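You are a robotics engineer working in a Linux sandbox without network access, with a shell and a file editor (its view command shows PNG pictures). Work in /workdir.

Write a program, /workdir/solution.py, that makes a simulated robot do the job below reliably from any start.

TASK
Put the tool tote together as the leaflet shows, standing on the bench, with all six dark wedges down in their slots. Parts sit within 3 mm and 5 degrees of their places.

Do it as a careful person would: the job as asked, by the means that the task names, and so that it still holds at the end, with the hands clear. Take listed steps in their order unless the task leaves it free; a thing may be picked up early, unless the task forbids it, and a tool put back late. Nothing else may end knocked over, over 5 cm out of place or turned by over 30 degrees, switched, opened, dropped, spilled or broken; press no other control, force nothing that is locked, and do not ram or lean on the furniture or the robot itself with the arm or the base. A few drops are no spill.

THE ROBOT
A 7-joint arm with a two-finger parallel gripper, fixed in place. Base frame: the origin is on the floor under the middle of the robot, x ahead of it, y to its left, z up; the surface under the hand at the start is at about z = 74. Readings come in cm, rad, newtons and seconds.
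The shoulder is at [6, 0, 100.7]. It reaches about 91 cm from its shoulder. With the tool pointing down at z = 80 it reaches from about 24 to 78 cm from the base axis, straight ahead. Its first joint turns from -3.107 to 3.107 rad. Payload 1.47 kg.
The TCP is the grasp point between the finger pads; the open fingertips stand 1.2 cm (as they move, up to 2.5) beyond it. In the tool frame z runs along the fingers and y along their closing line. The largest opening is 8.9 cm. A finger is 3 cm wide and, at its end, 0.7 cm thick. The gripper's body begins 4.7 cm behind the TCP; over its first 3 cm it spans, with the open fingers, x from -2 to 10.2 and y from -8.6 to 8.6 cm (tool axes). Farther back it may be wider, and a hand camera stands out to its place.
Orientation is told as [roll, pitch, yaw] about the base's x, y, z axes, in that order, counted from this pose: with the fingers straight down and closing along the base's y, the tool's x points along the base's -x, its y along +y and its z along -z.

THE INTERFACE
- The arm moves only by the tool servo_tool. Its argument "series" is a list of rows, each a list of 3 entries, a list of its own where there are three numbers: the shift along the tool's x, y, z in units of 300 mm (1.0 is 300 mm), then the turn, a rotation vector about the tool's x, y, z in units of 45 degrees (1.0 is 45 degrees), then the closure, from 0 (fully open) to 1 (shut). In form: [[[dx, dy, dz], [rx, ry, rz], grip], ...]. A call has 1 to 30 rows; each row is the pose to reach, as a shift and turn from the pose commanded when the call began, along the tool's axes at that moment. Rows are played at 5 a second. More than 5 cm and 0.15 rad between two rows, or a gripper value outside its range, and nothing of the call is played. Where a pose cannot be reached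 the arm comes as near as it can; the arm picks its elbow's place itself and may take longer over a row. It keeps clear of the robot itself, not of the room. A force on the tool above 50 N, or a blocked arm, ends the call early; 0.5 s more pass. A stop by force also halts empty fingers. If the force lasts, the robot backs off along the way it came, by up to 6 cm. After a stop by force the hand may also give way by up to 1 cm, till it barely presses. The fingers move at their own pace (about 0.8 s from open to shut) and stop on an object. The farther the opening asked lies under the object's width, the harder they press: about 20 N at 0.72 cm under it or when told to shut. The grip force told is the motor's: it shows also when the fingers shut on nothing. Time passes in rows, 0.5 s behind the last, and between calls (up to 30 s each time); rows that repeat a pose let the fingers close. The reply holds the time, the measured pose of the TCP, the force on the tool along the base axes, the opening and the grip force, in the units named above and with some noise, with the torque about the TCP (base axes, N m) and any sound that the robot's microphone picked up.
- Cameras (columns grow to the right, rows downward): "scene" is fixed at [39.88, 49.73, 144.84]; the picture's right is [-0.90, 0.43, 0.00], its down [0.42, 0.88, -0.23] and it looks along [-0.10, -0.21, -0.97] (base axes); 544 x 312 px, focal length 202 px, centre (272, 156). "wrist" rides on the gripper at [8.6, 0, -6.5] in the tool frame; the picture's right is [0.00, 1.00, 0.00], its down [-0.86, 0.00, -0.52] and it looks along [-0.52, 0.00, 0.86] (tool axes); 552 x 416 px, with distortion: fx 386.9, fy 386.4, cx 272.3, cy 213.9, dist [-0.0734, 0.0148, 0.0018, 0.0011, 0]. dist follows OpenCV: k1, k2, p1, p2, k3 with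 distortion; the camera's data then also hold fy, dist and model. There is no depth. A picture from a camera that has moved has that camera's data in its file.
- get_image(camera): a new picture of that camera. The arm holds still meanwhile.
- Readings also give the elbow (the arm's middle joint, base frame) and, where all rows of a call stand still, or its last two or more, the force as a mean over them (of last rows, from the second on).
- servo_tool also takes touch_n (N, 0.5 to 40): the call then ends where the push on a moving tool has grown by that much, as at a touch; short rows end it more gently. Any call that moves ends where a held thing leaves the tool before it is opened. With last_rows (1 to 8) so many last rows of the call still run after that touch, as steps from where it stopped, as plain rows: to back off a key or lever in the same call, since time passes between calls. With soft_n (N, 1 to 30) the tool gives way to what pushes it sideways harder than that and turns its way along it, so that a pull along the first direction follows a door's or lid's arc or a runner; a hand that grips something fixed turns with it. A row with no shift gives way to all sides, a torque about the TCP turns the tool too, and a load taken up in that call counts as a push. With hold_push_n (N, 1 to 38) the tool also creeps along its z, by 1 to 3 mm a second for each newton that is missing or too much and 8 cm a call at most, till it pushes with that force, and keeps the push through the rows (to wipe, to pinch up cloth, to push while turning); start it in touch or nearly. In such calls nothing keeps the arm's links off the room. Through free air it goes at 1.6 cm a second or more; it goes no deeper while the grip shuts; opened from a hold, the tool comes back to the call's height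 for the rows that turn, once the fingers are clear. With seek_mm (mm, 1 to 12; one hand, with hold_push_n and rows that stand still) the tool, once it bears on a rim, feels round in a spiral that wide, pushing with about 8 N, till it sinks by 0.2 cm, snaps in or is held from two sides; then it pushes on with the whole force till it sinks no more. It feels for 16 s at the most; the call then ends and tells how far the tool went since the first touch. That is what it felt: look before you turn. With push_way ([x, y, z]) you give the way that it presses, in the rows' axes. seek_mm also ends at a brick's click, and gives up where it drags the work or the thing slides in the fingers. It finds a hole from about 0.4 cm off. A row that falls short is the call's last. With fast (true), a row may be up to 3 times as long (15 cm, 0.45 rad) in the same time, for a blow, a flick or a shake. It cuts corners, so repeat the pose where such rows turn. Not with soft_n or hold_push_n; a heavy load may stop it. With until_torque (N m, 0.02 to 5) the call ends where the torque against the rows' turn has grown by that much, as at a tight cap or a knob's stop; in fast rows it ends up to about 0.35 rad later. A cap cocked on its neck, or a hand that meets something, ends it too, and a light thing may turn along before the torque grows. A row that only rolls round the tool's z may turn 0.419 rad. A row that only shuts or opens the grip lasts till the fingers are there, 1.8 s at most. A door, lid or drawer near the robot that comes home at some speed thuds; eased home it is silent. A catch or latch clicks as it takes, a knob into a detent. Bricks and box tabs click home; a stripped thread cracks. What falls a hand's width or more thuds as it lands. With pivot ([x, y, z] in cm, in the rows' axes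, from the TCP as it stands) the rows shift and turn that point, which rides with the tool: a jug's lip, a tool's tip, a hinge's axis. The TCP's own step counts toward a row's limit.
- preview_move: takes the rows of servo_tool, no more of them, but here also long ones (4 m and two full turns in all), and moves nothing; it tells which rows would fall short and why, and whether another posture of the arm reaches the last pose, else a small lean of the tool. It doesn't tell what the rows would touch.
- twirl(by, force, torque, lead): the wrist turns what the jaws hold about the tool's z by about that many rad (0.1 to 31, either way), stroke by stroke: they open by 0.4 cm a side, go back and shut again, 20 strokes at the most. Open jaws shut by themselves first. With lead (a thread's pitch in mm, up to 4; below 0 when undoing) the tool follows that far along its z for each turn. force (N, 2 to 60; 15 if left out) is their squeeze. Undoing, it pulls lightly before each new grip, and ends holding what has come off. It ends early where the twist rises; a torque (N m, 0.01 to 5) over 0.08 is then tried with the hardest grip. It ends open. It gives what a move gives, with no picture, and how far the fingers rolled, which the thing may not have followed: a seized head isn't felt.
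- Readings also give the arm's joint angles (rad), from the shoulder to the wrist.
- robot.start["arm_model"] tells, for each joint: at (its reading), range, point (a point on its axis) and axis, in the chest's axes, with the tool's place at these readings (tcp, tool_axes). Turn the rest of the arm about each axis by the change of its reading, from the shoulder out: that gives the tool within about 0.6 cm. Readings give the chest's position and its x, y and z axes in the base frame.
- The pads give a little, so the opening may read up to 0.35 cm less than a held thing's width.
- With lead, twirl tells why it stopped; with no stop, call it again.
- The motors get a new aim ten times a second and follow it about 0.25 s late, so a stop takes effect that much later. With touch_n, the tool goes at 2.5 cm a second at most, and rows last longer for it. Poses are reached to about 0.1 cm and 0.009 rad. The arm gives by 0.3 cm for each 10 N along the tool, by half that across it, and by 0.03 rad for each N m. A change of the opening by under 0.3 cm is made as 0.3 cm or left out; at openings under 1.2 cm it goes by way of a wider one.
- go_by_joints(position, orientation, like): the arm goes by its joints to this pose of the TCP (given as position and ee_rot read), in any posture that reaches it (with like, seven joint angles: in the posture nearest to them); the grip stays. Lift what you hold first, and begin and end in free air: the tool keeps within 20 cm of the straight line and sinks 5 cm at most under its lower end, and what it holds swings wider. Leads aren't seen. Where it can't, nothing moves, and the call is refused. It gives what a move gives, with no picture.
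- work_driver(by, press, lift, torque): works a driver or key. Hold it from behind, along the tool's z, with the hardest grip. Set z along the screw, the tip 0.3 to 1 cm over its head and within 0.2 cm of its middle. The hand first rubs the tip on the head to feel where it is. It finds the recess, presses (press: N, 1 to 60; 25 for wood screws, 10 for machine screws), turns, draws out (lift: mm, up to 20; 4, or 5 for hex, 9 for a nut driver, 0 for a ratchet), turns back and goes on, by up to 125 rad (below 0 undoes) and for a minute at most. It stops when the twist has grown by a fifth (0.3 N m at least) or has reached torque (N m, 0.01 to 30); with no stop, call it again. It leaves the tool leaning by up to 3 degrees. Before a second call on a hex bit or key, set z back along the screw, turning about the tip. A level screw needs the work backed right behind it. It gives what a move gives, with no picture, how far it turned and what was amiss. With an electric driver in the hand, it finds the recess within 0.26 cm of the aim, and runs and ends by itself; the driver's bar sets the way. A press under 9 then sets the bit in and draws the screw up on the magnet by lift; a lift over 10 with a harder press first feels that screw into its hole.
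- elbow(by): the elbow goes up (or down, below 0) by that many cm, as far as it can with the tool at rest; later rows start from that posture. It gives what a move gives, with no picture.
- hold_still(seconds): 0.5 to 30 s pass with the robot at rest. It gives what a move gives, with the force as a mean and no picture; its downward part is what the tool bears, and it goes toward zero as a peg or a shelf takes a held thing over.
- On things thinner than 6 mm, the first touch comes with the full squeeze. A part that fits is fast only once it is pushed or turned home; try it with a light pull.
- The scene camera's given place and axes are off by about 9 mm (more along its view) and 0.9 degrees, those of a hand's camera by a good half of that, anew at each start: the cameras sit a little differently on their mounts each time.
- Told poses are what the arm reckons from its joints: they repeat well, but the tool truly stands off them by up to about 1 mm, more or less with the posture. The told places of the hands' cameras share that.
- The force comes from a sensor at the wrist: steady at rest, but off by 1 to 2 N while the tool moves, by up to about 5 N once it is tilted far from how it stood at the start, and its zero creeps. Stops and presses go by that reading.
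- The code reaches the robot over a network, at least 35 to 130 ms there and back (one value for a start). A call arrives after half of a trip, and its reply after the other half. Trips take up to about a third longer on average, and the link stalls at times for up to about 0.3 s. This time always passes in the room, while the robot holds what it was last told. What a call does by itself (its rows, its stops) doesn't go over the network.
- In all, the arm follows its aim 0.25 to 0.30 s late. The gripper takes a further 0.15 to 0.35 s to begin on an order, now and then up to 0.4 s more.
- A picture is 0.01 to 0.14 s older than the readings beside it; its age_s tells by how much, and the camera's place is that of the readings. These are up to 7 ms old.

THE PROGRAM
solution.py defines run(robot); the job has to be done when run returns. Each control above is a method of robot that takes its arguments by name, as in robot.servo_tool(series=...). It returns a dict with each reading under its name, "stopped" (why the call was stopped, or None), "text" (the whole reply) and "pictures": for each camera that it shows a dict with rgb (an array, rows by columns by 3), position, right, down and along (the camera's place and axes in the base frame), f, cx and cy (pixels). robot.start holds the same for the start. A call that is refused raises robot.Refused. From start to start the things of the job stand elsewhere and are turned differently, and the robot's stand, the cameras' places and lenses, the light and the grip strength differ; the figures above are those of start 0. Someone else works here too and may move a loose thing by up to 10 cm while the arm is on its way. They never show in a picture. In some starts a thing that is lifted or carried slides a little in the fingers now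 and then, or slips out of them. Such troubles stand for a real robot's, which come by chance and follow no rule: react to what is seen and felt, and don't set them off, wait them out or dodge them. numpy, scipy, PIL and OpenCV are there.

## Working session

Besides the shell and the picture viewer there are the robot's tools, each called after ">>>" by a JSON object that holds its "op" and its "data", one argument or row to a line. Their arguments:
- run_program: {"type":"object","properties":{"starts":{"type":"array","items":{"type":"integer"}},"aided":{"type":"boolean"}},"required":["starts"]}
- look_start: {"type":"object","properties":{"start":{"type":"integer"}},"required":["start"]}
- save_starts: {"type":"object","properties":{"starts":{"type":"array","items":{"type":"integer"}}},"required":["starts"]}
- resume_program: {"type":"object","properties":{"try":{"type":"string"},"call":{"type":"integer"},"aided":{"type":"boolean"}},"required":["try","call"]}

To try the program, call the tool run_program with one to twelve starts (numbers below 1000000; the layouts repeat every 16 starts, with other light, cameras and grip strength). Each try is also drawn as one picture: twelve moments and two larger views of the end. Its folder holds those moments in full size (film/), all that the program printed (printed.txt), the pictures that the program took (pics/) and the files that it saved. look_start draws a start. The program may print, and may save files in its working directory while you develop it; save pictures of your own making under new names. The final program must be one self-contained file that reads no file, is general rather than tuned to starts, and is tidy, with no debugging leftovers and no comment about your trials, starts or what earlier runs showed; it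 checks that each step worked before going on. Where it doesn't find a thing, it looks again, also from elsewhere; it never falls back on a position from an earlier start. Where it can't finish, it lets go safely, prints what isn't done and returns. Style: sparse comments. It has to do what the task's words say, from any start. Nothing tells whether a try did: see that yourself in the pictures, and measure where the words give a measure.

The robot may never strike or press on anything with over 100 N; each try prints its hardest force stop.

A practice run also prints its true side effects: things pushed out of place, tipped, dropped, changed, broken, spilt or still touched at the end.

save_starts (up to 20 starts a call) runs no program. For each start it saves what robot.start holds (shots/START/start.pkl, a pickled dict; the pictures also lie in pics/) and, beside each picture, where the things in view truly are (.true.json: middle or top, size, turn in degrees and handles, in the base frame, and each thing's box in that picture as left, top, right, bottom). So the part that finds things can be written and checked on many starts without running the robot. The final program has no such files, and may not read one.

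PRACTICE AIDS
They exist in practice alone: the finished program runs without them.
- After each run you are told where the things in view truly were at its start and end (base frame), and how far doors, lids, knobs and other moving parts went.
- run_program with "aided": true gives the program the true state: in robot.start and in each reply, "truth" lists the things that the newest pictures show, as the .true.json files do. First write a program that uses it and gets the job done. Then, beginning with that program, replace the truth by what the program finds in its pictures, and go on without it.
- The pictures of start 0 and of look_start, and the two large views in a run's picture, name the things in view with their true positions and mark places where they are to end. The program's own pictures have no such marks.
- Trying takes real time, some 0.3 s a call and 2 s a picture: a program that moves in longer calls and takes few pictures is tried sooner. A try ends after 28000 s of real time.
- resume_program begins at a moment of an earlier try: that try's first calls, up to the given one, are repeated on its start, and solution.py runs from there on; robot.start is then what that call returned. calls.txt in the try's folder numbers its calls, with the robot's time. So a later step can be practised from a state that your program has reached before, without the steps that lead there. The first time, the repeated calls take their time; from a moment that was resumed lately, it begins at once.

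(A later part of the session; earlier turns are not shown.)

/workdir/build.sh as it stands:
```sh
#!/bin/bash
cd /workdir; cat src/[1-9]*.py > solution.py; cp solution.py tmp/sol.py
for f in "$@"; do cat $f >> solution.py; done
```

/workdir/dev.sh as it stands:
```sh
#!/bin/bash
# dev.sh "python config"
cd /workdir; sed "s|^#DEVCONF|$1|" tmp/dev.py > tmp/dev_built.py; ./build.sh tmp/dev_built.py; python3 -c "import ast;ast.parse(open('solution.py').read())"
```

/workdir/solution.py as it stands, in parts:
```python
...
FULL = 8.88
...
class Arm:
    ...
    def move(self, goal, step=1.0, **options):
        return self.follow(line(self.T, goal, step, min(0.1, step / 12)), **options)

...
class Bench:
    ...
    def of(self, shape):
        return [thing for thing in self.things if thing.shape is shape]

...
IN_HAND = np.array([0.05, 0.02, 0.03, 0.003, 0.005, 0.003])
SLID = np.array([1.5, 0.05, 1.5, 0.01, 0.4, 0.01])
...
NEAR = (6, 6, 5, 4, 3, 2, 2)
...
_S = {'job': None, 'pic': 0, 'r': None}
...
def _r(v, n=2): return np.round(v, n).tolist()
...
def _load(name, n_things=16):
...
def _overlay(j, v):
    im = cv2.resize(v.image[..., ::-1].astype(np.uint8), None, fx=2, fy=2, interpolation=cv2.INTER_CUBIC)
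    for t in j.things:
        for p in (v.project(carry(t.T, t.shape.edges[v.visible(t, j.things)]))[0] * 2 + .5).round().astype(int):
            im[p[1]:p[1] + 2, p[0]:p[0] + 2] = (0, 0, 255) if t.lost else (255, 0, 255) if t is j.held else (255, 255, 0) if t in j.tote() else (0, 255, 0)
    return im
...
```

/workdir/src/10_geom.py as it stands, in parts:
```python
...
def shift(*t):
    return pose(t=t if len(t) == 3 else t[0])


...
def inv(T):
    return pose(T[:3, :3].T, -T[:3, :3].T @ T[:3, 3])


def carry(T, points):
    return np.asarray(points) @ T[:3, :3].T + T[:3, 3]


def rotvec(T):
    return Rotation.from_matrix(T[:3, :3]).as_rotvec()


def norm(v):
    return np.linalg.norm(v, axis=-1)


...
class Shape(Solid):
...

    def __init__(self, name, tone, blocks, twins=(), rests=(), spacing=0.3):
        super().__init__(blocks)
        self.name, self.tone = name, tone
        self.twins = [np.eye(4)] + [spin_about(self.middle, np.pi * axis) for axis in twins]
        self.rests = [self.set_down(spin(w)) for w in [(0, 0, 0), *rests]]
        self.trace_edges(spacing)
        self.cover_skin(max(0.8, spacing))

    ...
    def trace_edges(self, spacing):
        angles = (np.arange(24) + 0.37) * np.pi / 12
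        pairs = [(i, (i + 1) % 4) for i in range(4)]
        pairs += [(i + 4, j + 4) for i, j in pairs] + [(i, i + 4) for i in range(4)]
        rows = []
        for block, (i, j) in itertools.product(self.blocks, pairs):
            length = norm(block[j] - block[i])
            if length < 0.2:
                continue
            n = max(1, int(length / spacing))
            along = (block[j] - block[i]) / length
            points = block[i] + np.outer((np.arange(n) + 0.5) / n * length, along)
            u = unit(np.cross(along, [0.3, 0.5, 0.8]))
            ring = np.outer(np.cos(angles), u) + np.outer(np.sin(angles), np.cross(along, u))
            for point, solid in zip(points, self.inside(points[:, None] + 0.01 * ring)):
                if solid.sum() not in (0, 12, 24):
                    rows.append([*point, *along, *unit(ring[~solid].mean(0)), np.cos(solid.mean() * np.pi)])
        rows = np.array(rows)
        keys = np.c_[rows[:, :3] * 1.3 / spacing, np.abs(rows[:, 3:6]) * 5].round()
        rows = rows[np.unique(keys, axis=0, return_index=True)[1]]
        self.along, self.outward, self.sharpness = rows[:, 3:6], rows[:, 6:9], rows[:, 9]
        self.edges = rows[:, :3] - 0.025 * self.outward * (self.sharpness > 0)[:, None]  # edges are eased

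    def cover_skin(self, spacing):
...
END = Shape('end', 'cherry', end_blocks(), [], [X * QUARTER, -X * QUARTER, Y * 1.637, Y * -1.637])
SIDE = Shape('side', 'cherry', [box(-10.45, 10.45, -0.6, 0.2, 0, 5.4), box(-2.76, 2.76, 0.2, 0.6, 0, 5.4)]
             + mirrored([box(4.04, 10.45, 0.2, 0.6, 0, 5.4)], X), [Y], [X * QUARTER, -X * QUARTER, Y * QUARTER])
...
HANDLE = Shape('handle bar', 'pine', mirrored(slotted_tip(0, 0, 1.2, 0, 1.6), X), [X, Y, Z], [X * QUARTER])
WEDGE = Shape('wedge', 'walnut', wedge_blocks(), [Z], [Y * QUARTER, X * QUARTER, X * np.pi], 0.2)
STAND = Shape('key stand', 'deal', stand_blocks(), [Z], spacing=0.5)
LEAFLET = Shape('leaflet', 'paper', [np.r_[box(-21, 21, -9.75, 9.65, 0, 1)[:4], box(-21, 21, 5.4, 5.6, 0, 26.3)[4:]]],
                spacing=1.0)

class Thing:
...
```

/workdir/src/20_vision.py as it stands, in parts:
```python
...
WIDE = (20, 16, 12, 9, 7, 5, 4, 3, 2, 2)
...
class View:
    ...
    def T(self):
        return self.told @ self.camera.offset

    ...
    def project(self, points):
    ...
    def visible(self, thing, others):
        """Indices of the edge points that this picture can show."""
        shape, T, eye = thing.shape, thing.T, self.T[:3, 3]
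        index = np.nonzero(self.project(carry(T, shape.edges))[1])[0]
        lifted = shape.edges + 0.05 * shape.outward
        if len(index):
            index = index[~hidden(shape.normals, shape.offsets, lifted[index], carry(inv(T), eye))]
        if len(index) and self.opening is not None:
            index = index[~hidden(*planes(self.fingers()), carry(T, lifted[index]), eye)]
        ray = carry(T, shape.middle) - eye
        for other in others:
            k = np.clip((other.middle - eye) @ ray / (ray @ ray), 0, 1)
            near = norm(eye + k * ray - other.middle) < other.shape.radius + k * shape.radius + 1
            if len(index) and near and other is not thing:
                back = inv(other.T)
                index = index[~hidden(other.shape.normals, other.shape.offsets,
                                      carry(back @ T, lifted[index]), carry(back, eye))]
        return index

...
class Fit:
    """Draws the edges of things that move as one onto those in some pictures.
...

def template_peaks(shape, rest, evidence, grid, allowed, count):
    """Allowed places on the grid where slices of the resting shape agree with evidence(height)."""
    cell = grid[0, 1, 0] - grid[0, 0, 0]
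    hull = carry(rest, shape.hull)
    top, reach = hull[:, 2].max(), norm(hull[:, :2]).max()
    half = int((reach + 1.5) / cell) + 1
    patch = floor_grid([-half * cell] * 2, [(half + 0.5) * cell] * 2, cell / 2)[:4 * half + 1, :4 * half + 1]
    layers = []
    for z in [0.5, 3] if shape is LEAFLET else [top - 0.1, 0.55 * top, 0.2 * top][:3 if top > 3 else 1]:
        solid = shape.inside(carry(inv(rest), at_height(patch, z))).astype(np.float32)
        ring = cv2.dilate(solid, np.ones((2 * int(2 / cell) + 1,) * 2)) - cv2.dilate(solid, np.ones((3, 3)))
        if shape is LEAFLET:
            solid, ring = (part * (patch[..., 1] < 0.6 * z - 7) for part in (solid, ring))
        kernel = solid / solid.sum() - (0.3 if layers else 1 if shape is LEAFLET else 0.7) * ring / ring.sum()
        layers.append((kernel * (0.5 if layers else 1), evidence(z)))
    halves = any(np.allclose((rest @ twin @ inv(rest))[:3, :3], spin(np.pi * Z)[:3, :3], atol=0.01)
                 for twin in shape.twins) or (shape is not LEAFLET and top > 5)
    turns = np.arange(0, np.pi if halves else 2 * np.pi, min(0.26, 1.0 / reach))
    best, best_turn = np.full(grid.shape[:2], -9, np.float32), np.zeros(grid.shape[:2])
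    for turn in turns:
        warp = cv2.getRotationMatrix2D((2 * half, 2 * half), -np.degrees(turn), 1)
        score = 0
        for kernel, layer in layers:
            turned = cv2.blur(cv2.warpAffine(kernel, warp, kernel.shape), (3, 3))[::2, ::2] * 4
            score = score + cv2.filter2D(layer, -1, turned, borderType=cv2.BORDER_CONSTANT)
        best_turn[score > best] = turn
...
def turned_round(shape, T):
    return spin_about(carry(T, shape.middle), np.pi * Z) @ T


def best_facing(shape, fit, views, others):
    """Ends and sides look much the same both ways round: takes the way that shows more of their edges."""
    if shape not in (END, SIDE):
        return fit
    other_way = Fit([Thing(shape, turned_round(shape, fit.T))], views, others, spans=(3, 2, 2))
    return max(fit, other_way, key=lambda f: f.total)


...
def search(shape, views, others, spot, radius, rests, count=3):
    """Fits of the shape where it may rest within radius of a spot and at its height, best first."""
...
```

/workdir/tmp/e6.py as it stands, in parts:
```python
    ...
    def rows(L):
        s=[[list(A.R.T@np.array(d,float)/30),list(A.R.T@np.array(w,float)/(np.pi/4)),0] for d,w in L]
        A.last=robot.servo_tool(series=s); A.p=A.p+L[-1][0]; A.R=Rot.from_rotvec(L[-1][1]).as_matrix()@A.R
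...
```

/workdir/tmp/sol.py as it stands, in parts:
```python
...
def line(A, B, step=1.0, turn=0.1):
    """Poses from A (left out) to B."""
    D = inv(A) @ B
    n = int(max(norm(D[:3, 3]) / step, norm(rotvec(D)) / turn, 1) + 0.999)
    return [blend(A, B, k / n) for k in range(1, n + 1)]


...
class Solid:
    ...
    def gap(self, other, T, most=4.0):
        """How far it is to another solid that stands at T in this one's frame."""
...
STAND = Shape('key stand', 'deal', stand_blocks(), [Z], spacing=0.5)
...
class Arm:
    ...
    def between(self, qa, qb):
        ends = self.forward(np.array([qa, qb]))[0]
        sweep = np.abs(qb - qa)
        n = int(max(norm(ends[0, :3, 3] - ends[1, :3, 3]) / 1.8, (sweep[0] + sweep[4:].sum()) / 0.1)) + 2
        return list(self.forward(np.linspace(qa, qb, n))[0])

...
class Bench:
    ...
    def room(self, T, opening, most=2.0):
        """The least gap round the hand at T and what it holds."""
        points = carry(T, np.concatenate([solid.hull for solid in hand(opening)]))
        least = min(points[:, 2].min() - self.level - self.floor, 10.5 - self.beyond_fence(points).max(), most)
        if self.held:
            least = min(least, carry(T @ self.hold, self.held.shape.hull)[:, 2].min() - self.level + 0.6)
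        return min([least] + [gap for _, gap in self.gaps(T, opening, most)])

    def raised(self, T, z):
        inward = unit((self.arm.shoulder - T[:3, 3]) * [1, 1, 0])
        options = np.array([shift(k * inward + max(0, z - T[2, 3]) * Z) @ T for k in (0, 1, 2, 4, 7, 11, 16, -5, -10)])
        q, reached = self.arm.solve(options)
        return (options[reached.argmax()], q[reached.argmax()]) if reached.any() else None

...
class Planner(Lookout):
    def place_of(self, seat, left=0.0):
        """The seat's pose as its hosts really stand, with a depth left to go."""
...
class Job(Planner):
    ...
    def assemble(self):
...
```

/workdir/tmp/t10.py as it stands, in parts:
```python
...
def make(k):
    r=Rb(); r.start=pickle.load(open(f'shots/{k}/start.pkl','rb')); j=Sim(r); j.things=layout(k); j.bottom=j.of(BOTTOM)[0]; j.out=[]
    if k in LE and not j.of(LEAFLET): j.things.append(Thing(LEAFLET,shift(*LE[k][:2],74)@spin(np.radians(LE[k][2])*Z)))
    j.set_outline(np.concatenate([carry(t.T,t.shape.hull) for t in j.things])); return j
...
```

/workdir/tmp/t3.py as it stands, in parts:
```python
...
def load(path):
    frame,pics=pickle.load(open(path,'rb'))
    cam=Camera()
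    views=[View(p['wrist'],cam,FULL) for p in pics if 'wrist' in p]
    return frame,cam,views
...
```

View /workdir/tmp/v.png

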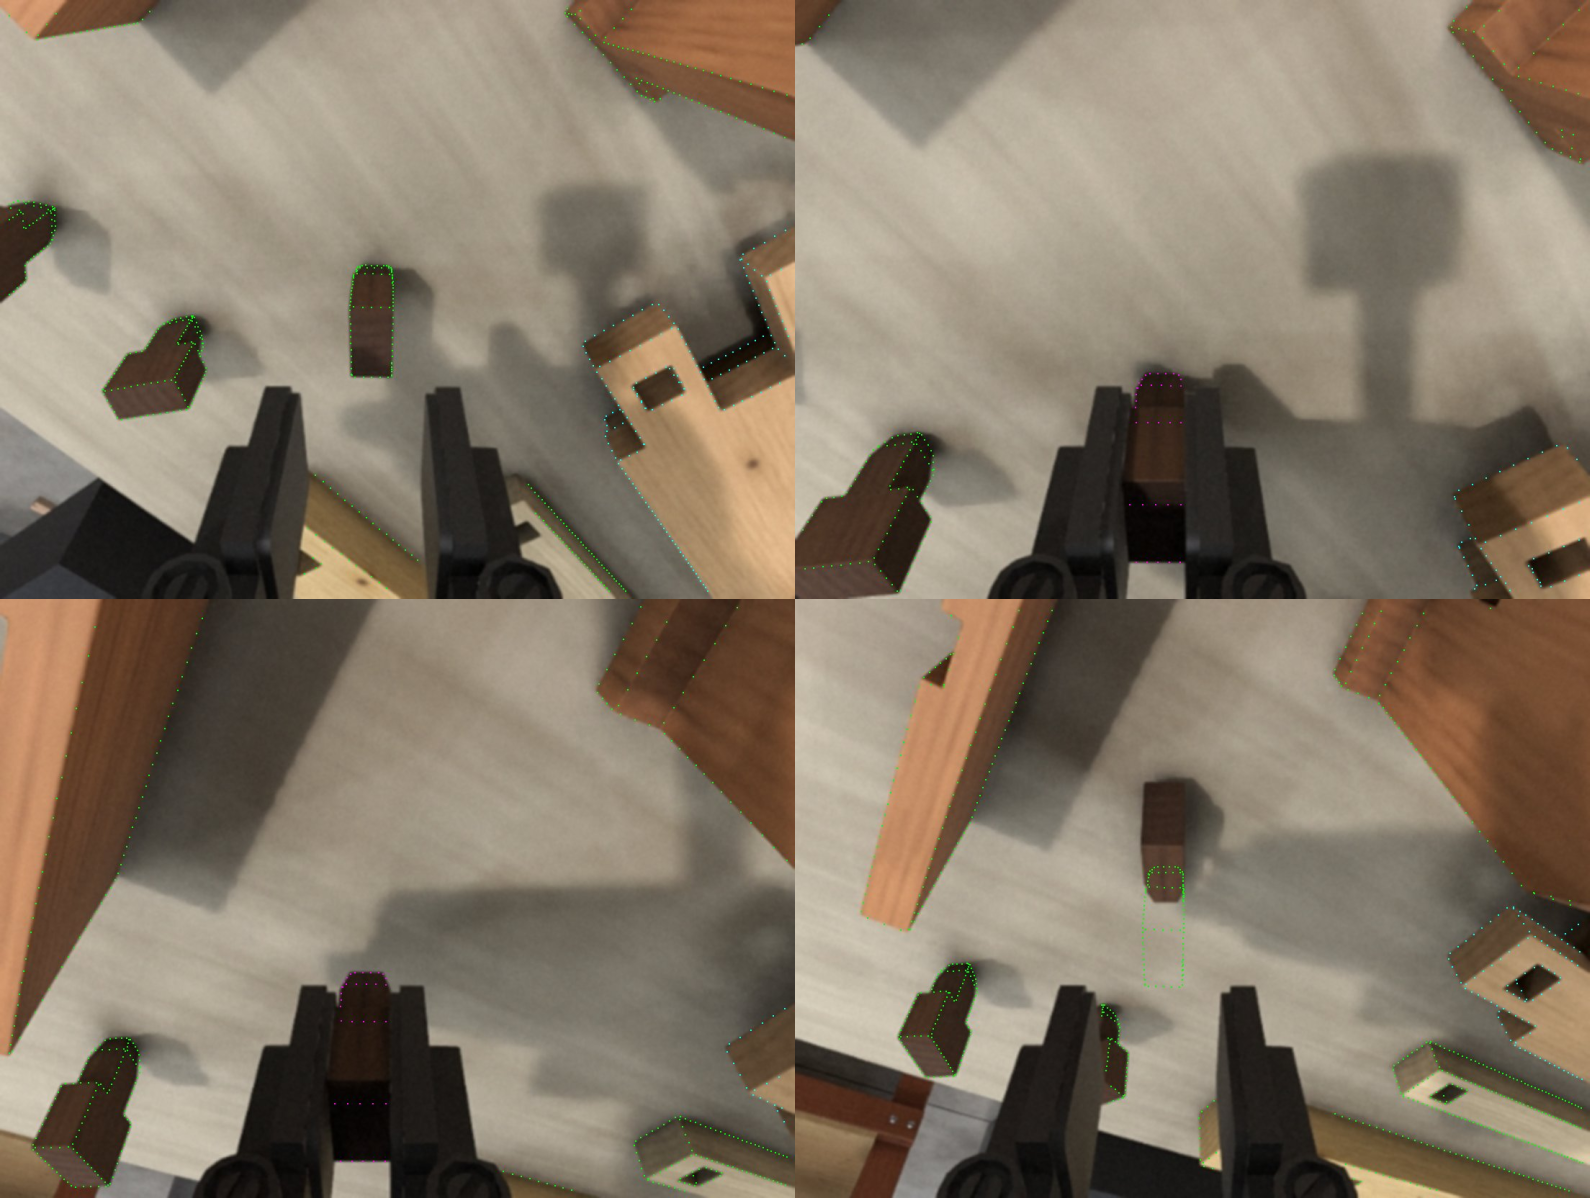

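```bash
cd /workdir && ls runs/016_start6/pics | head -5; python3 - <<'E'
p='src/10_geom.py'; s=open(p).read()
s=s.replace("rests=(), spacing=0.3):","rests=(), spacing=0.12):")
s=s.replace("self.cover_skin(max(0.8, spacing))","self.cover_skin(1.2 if self.radius > 20 else 0.8)")
s=s.replace("X * np.pi], 0.2)","X * np.pi], 0.08)").replace("[Z], spacing=0.5)","[Z], spacing=0.2)").replace("spacing=1.0)","spacing=0.4)")
s=s.replace("""        self.edges = rows""","""        self.range = 11 / ((np.arange(len(rows)) * 0.618) % 1 + 0.01)  # from afar fewer points will do
        self.edges = rows""")
s=s.replace("rows = rows[np.unique(keys, axis=0, return_index=True)[1]]","rows = rows[np.sort(np.unique(keys, axis=0, return_index=True)[1])]")
open(p,'w').write(s)
p='src/20_vision.py'; s=open(p).read()
s=s.replace("""        index = np.nonzero(self.project(carry(T, shape.edges))[1])[0]
""","""        index = np.nonzero(norm(carry(T, shape.edges) - eye) < shape.range)[0]
        index = index[self.project(carry(T, shape.edges[index]))[1]]
""")
s=s.replace("[:3 if top > 3 else 1]","[:3 if top > 2 else 1]")
a=s.index("    halves = any("); b=s.index("    turns = np.arange")
s=s[:a]+"    halves = same_both_ways(shape, rest) or (shape is not LEAFLET and top > 5)\n"+s[b:]
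s=s.replace('''def template_peaks(''','''def same_both_ways(shape, T):
    return any(abs(rotvec(T @ twin @ inv(T))[2]) > 3 for twin in shape.twins)


def template_peaks(''')
s=s.replace('''    """Ends and sides look much the same both ways round: takes the way that shows more of their edges."""
    if shape not in (END, SIDE):
        return fit
    other_way = Fit([Thing(shape, turned_round(shape, fit.T))], views, others, spans=(3, 2, 2))
''','''    """Some things look much the same both ways round: takes the way that shows more of their edges."""
    if shape is LEAFLET or same_both_ways(shape, fit.T):
        return fit
    spans = (3, 2, 2) if fit.score > 0.7 else WIDE
    other_way = Fit([Thing(shape, turned_round(shape, fit.T))], views, others, spans=spans)
''')
open(p,'w').write(s)
E
./dev.sh "STOP_AFTER=3"; cat > tmp/ck.py <<'E'
# load checkpoints and pictures of a run
import sys,glob,json,os
src=open('/workdir/solution.py').read(); exec(src)
from PIL import Image
class _Fake: n=0
_S['r']=_Fake(); _log=lambda *a:print(*a)
def rundir(k): return glob.glob('/workdir/runs/%s*'%k)[0]
def job(k,n):
    d=rundir(k); f='%s/K%04d.pkl'%(d,n)
    return _load(f if os.path.exists(f) else '%s/S%04d.pkl'%(d,n))
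def picfiles(k):
    d=rundir(k); calls=[l.split() for l in open(d+'/calls.txt')]
    ns=[int(c[0]) for c in calls if 'get_image' in c]; fs=sorted(glob.glob(d+'/pics/*.png'))
    return dict(zip(ns[::-1],fs[::-1]))
def view(k,n,j,opening=None):
    f=picfiles(k)[n]; p=json.load(open(f[:-4]+'.json')); p['rgb']=np.asarray(Image.open(f).convert('RGB'))
    return View(p,j.arm.camera,j.arm.opening if opening is None else opening)
E
cat > tmp/t11.py <<'E'
exec(open('tmp/ck.py').read())
j=job('016',48); print(len(picfiles('016')))
ns=[n for n in sorted(picfiles('016')) if 50<n<58]; print(ns)
vs=[view('016',n,j,FULL) for n in ns[:2]]
w=min(j.of(WEDGE),key=lambda t:norm(t.middle-[39.9,28.2,75.6])); others=[t for t in j.things if t is not w]
for f in search(WEDGE,vs,others,np.r_[39.9,28.2,j.level],16,WEDGE.rests,2): print(round(f.score,2),f.count,_r(carry(f.T,WEDGE.middle)),_r(f.T[2,:3]))
j=job('016',32); w=min(j.of(WEDGE),key=lambda t:norm(t.middle-[39.1,24.6,76])); v=view('016',35,j,1.2); pads=v.tool@shift(0,0,1.5)
for sp,spans in ((IN_HAND,NEAR),(SLID,WIDE),(SLID,NEAR)):
    f=Fit([w],[v],j.things,sp,pads,spans); print(round(f.score,2),f.count,round(f.total),_r((inv(pads)@f.move@pads)[:3,3]),_r(rotvec(inv(pads)@f.move@pads),3))
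w.T=Fit([w],[v],j.things,IN_HAND,pads,NEAR).T; cv2.imwrite('tmp/v.png',_overlay(j,v)[400:,300:800])
E
python3 tmp/t11.py
```

```text
000_scene.json
000_scene.png
000_wrist.json
000_wrist.png
002_scene.json
104
[53, 56]
0.48 91 [41.44, 29.1, 74.48] [-1.0, -0.0, -0.0]
0.47 91 [41.42, 29.1, 74.47] [-1.0, 0.0, -0.0]
0.42 81 [41.41, 29.0, 75.07] [0.0, 1.0, 0.0]
0.4 81 [41.4, 29.06, 75.08] [0.0, 1.0, 0.0]
0.38 103 [42.23, 29.53, 75.98] [-0.0, 0.0, -1.0]
0.24 105 [40.24, 28.44, 75.98] [0.0, 0.0, 1.0]
0.17 104 [41.57, 29.26, 75.98] [0.0, 0.0, -1.0]
0.16 95 [42.25, 29.53, 75.98] [0.0, 0.0, 1.0]
0.73 21 54 [-0.03, 0.0, 0.0] [-0.0, 0.005, -0.0]
0.45 92 59 [0.61, 0.05, -0.4] [-0.001, -0.117, 0.001]
0.8 20 55 [-0.09, -0.0, 0.06] [0.0, 0.012, -0.0]
```

```bash
cd /workdir && cat > tmp/t12.py <<'E'
from t10 import *
j=make(4)
for seat in j.steps[0]:
    for t in j.things:
        if t.shape in (STAND,LEAFLET): print(t.shape.name,[round(float(END.gap(t.shape,inv(j.place_of(seat,l))@t.T,3)),1) for l in range(0,8)])
j=make(2)
old=j.route
def route(goal,op):
    try: return old(goal,op)
    except Trouble:
        here=j.arm.T; print('room',j.room(here,op),j.room(goal,op),'r',norm((goal[:3,3]-j.arm.shoulder)[:2]))
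        for z in min(here[2, 3], goal[2, 3]) + np.array([10,16, 20, 24, 29]):
            tops=j.raised(here,z),j.raised(goal,z)
            if None in tops: print(z,'none'); continue
            (A,qa),(B,qb)=tops
            print(round(z),(B-goal)[:3,3].round(1),[round(float(min(j.room(T,op) for T in P)),2) for P in (line(here,A,1.5),j.arm.between(qa,qb),line(B,goal,1.5))])
        raise
j.route=route
try: j.assemble()
except Trouble: pass
E
python3 tmp/t12.py
```

```text
key stand [3.0, 3.0, 3.0, 3.0, 3.0, 3.0, 3.0, 3.0]
leaflet [3.0, 3.0, 3.0, 3.0, 3.0, 3.0, 3.0, 3.0]
key stand [3.0, 3.0, 3.0, 3.0, 3.0, 3.0, 3.0, 3.0]
leaflet [2.7, 2.4, 1.9, 1.7, 1.4, 0.9, 0.6, 0.2]
room 0.6 0.493842361262964 r 65.3376804911916
89 [0.  0.  5.2] [2.0, 0.43, 0.45]
95 [ 0.   0.  11.2] [2.0, 0.59, 0.45]
99 [-0.4 -0.9 15.2] [2.0, 2.0, 0.26]
103 [-1.8 -3.6 19.2] [2.0, 2.0, -0.14]
108 [-3.1 -6.3 24.2] [2.0, 2.0, -0.29]
Trouble: no clear way.
```

```bash
cd /workdir; wc -l src/*.py tmp/*.py; cat build.sh dev.sh
```

```text
   242 src/10_geom.py
   337 src/20_vision.py
   157 src/30_arm.py
   112 src/40_bench.py
   188 src/45_lookout.py
   215 src/50_plan.py
   231 src/60_job.py
    74 src/x_base.py
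     4 tmp/L.py
    17 tmp/ck.py
    31 tmp/col.py
    10 tmp/crop.py
    16 tmp/d1.py
   109 tmp/dev.py
   109 tmp/dev_built.py
    15 tmp/e1.py
    19 tmp/e2.py
    27 tmp/e3.py
    18 tmp/e4.py
    28 tmp/e5.py
    21 tmp/e6.py
    22 tmp/e7.py
    23 tmp/e8.py
    16 tmp/e9.py
    13 tmp/fg2.py
    14 tmp/fing.py
   117 tmp/fitgeo.py
    17 tmp/lay.py
    13 tmp/mont.py
     9 tmp/sheet.py
     5 tmp/showsurvey.py
  1482 tmp/sol.py
    14 tmp/t1.py
    28 tmp/t10.py
    10 tmp/t11.py
    20 tmp/t12.py
    14 tmp/t2.py
    53 tmp/t3.py
    15 tmp/t4.py
     8 tmp/t5.py
    27 tmp/t6.py
    17 tmp/t7.py
    14 tmp/t8.py
    15 tmp/t9.py
    26 tmp/tones.py
  3972 total
#!/bin/bash
cd /workdir; cat src/[1-9]*.py > solution.py; cp solution.py tmp/sol.py
for f in "$@"; do cat $f >> solution.py; done
#!/bin/bash
# dev.sh "python config"
cd /workdir; sed "s|^#DEVCONF|$1|" tmp/dev.py > tmp/dev_built.py; ./build.sh tmp/dev_built.py; python3 -c "import ast;ast.parse(open('solution.py').read())"
```

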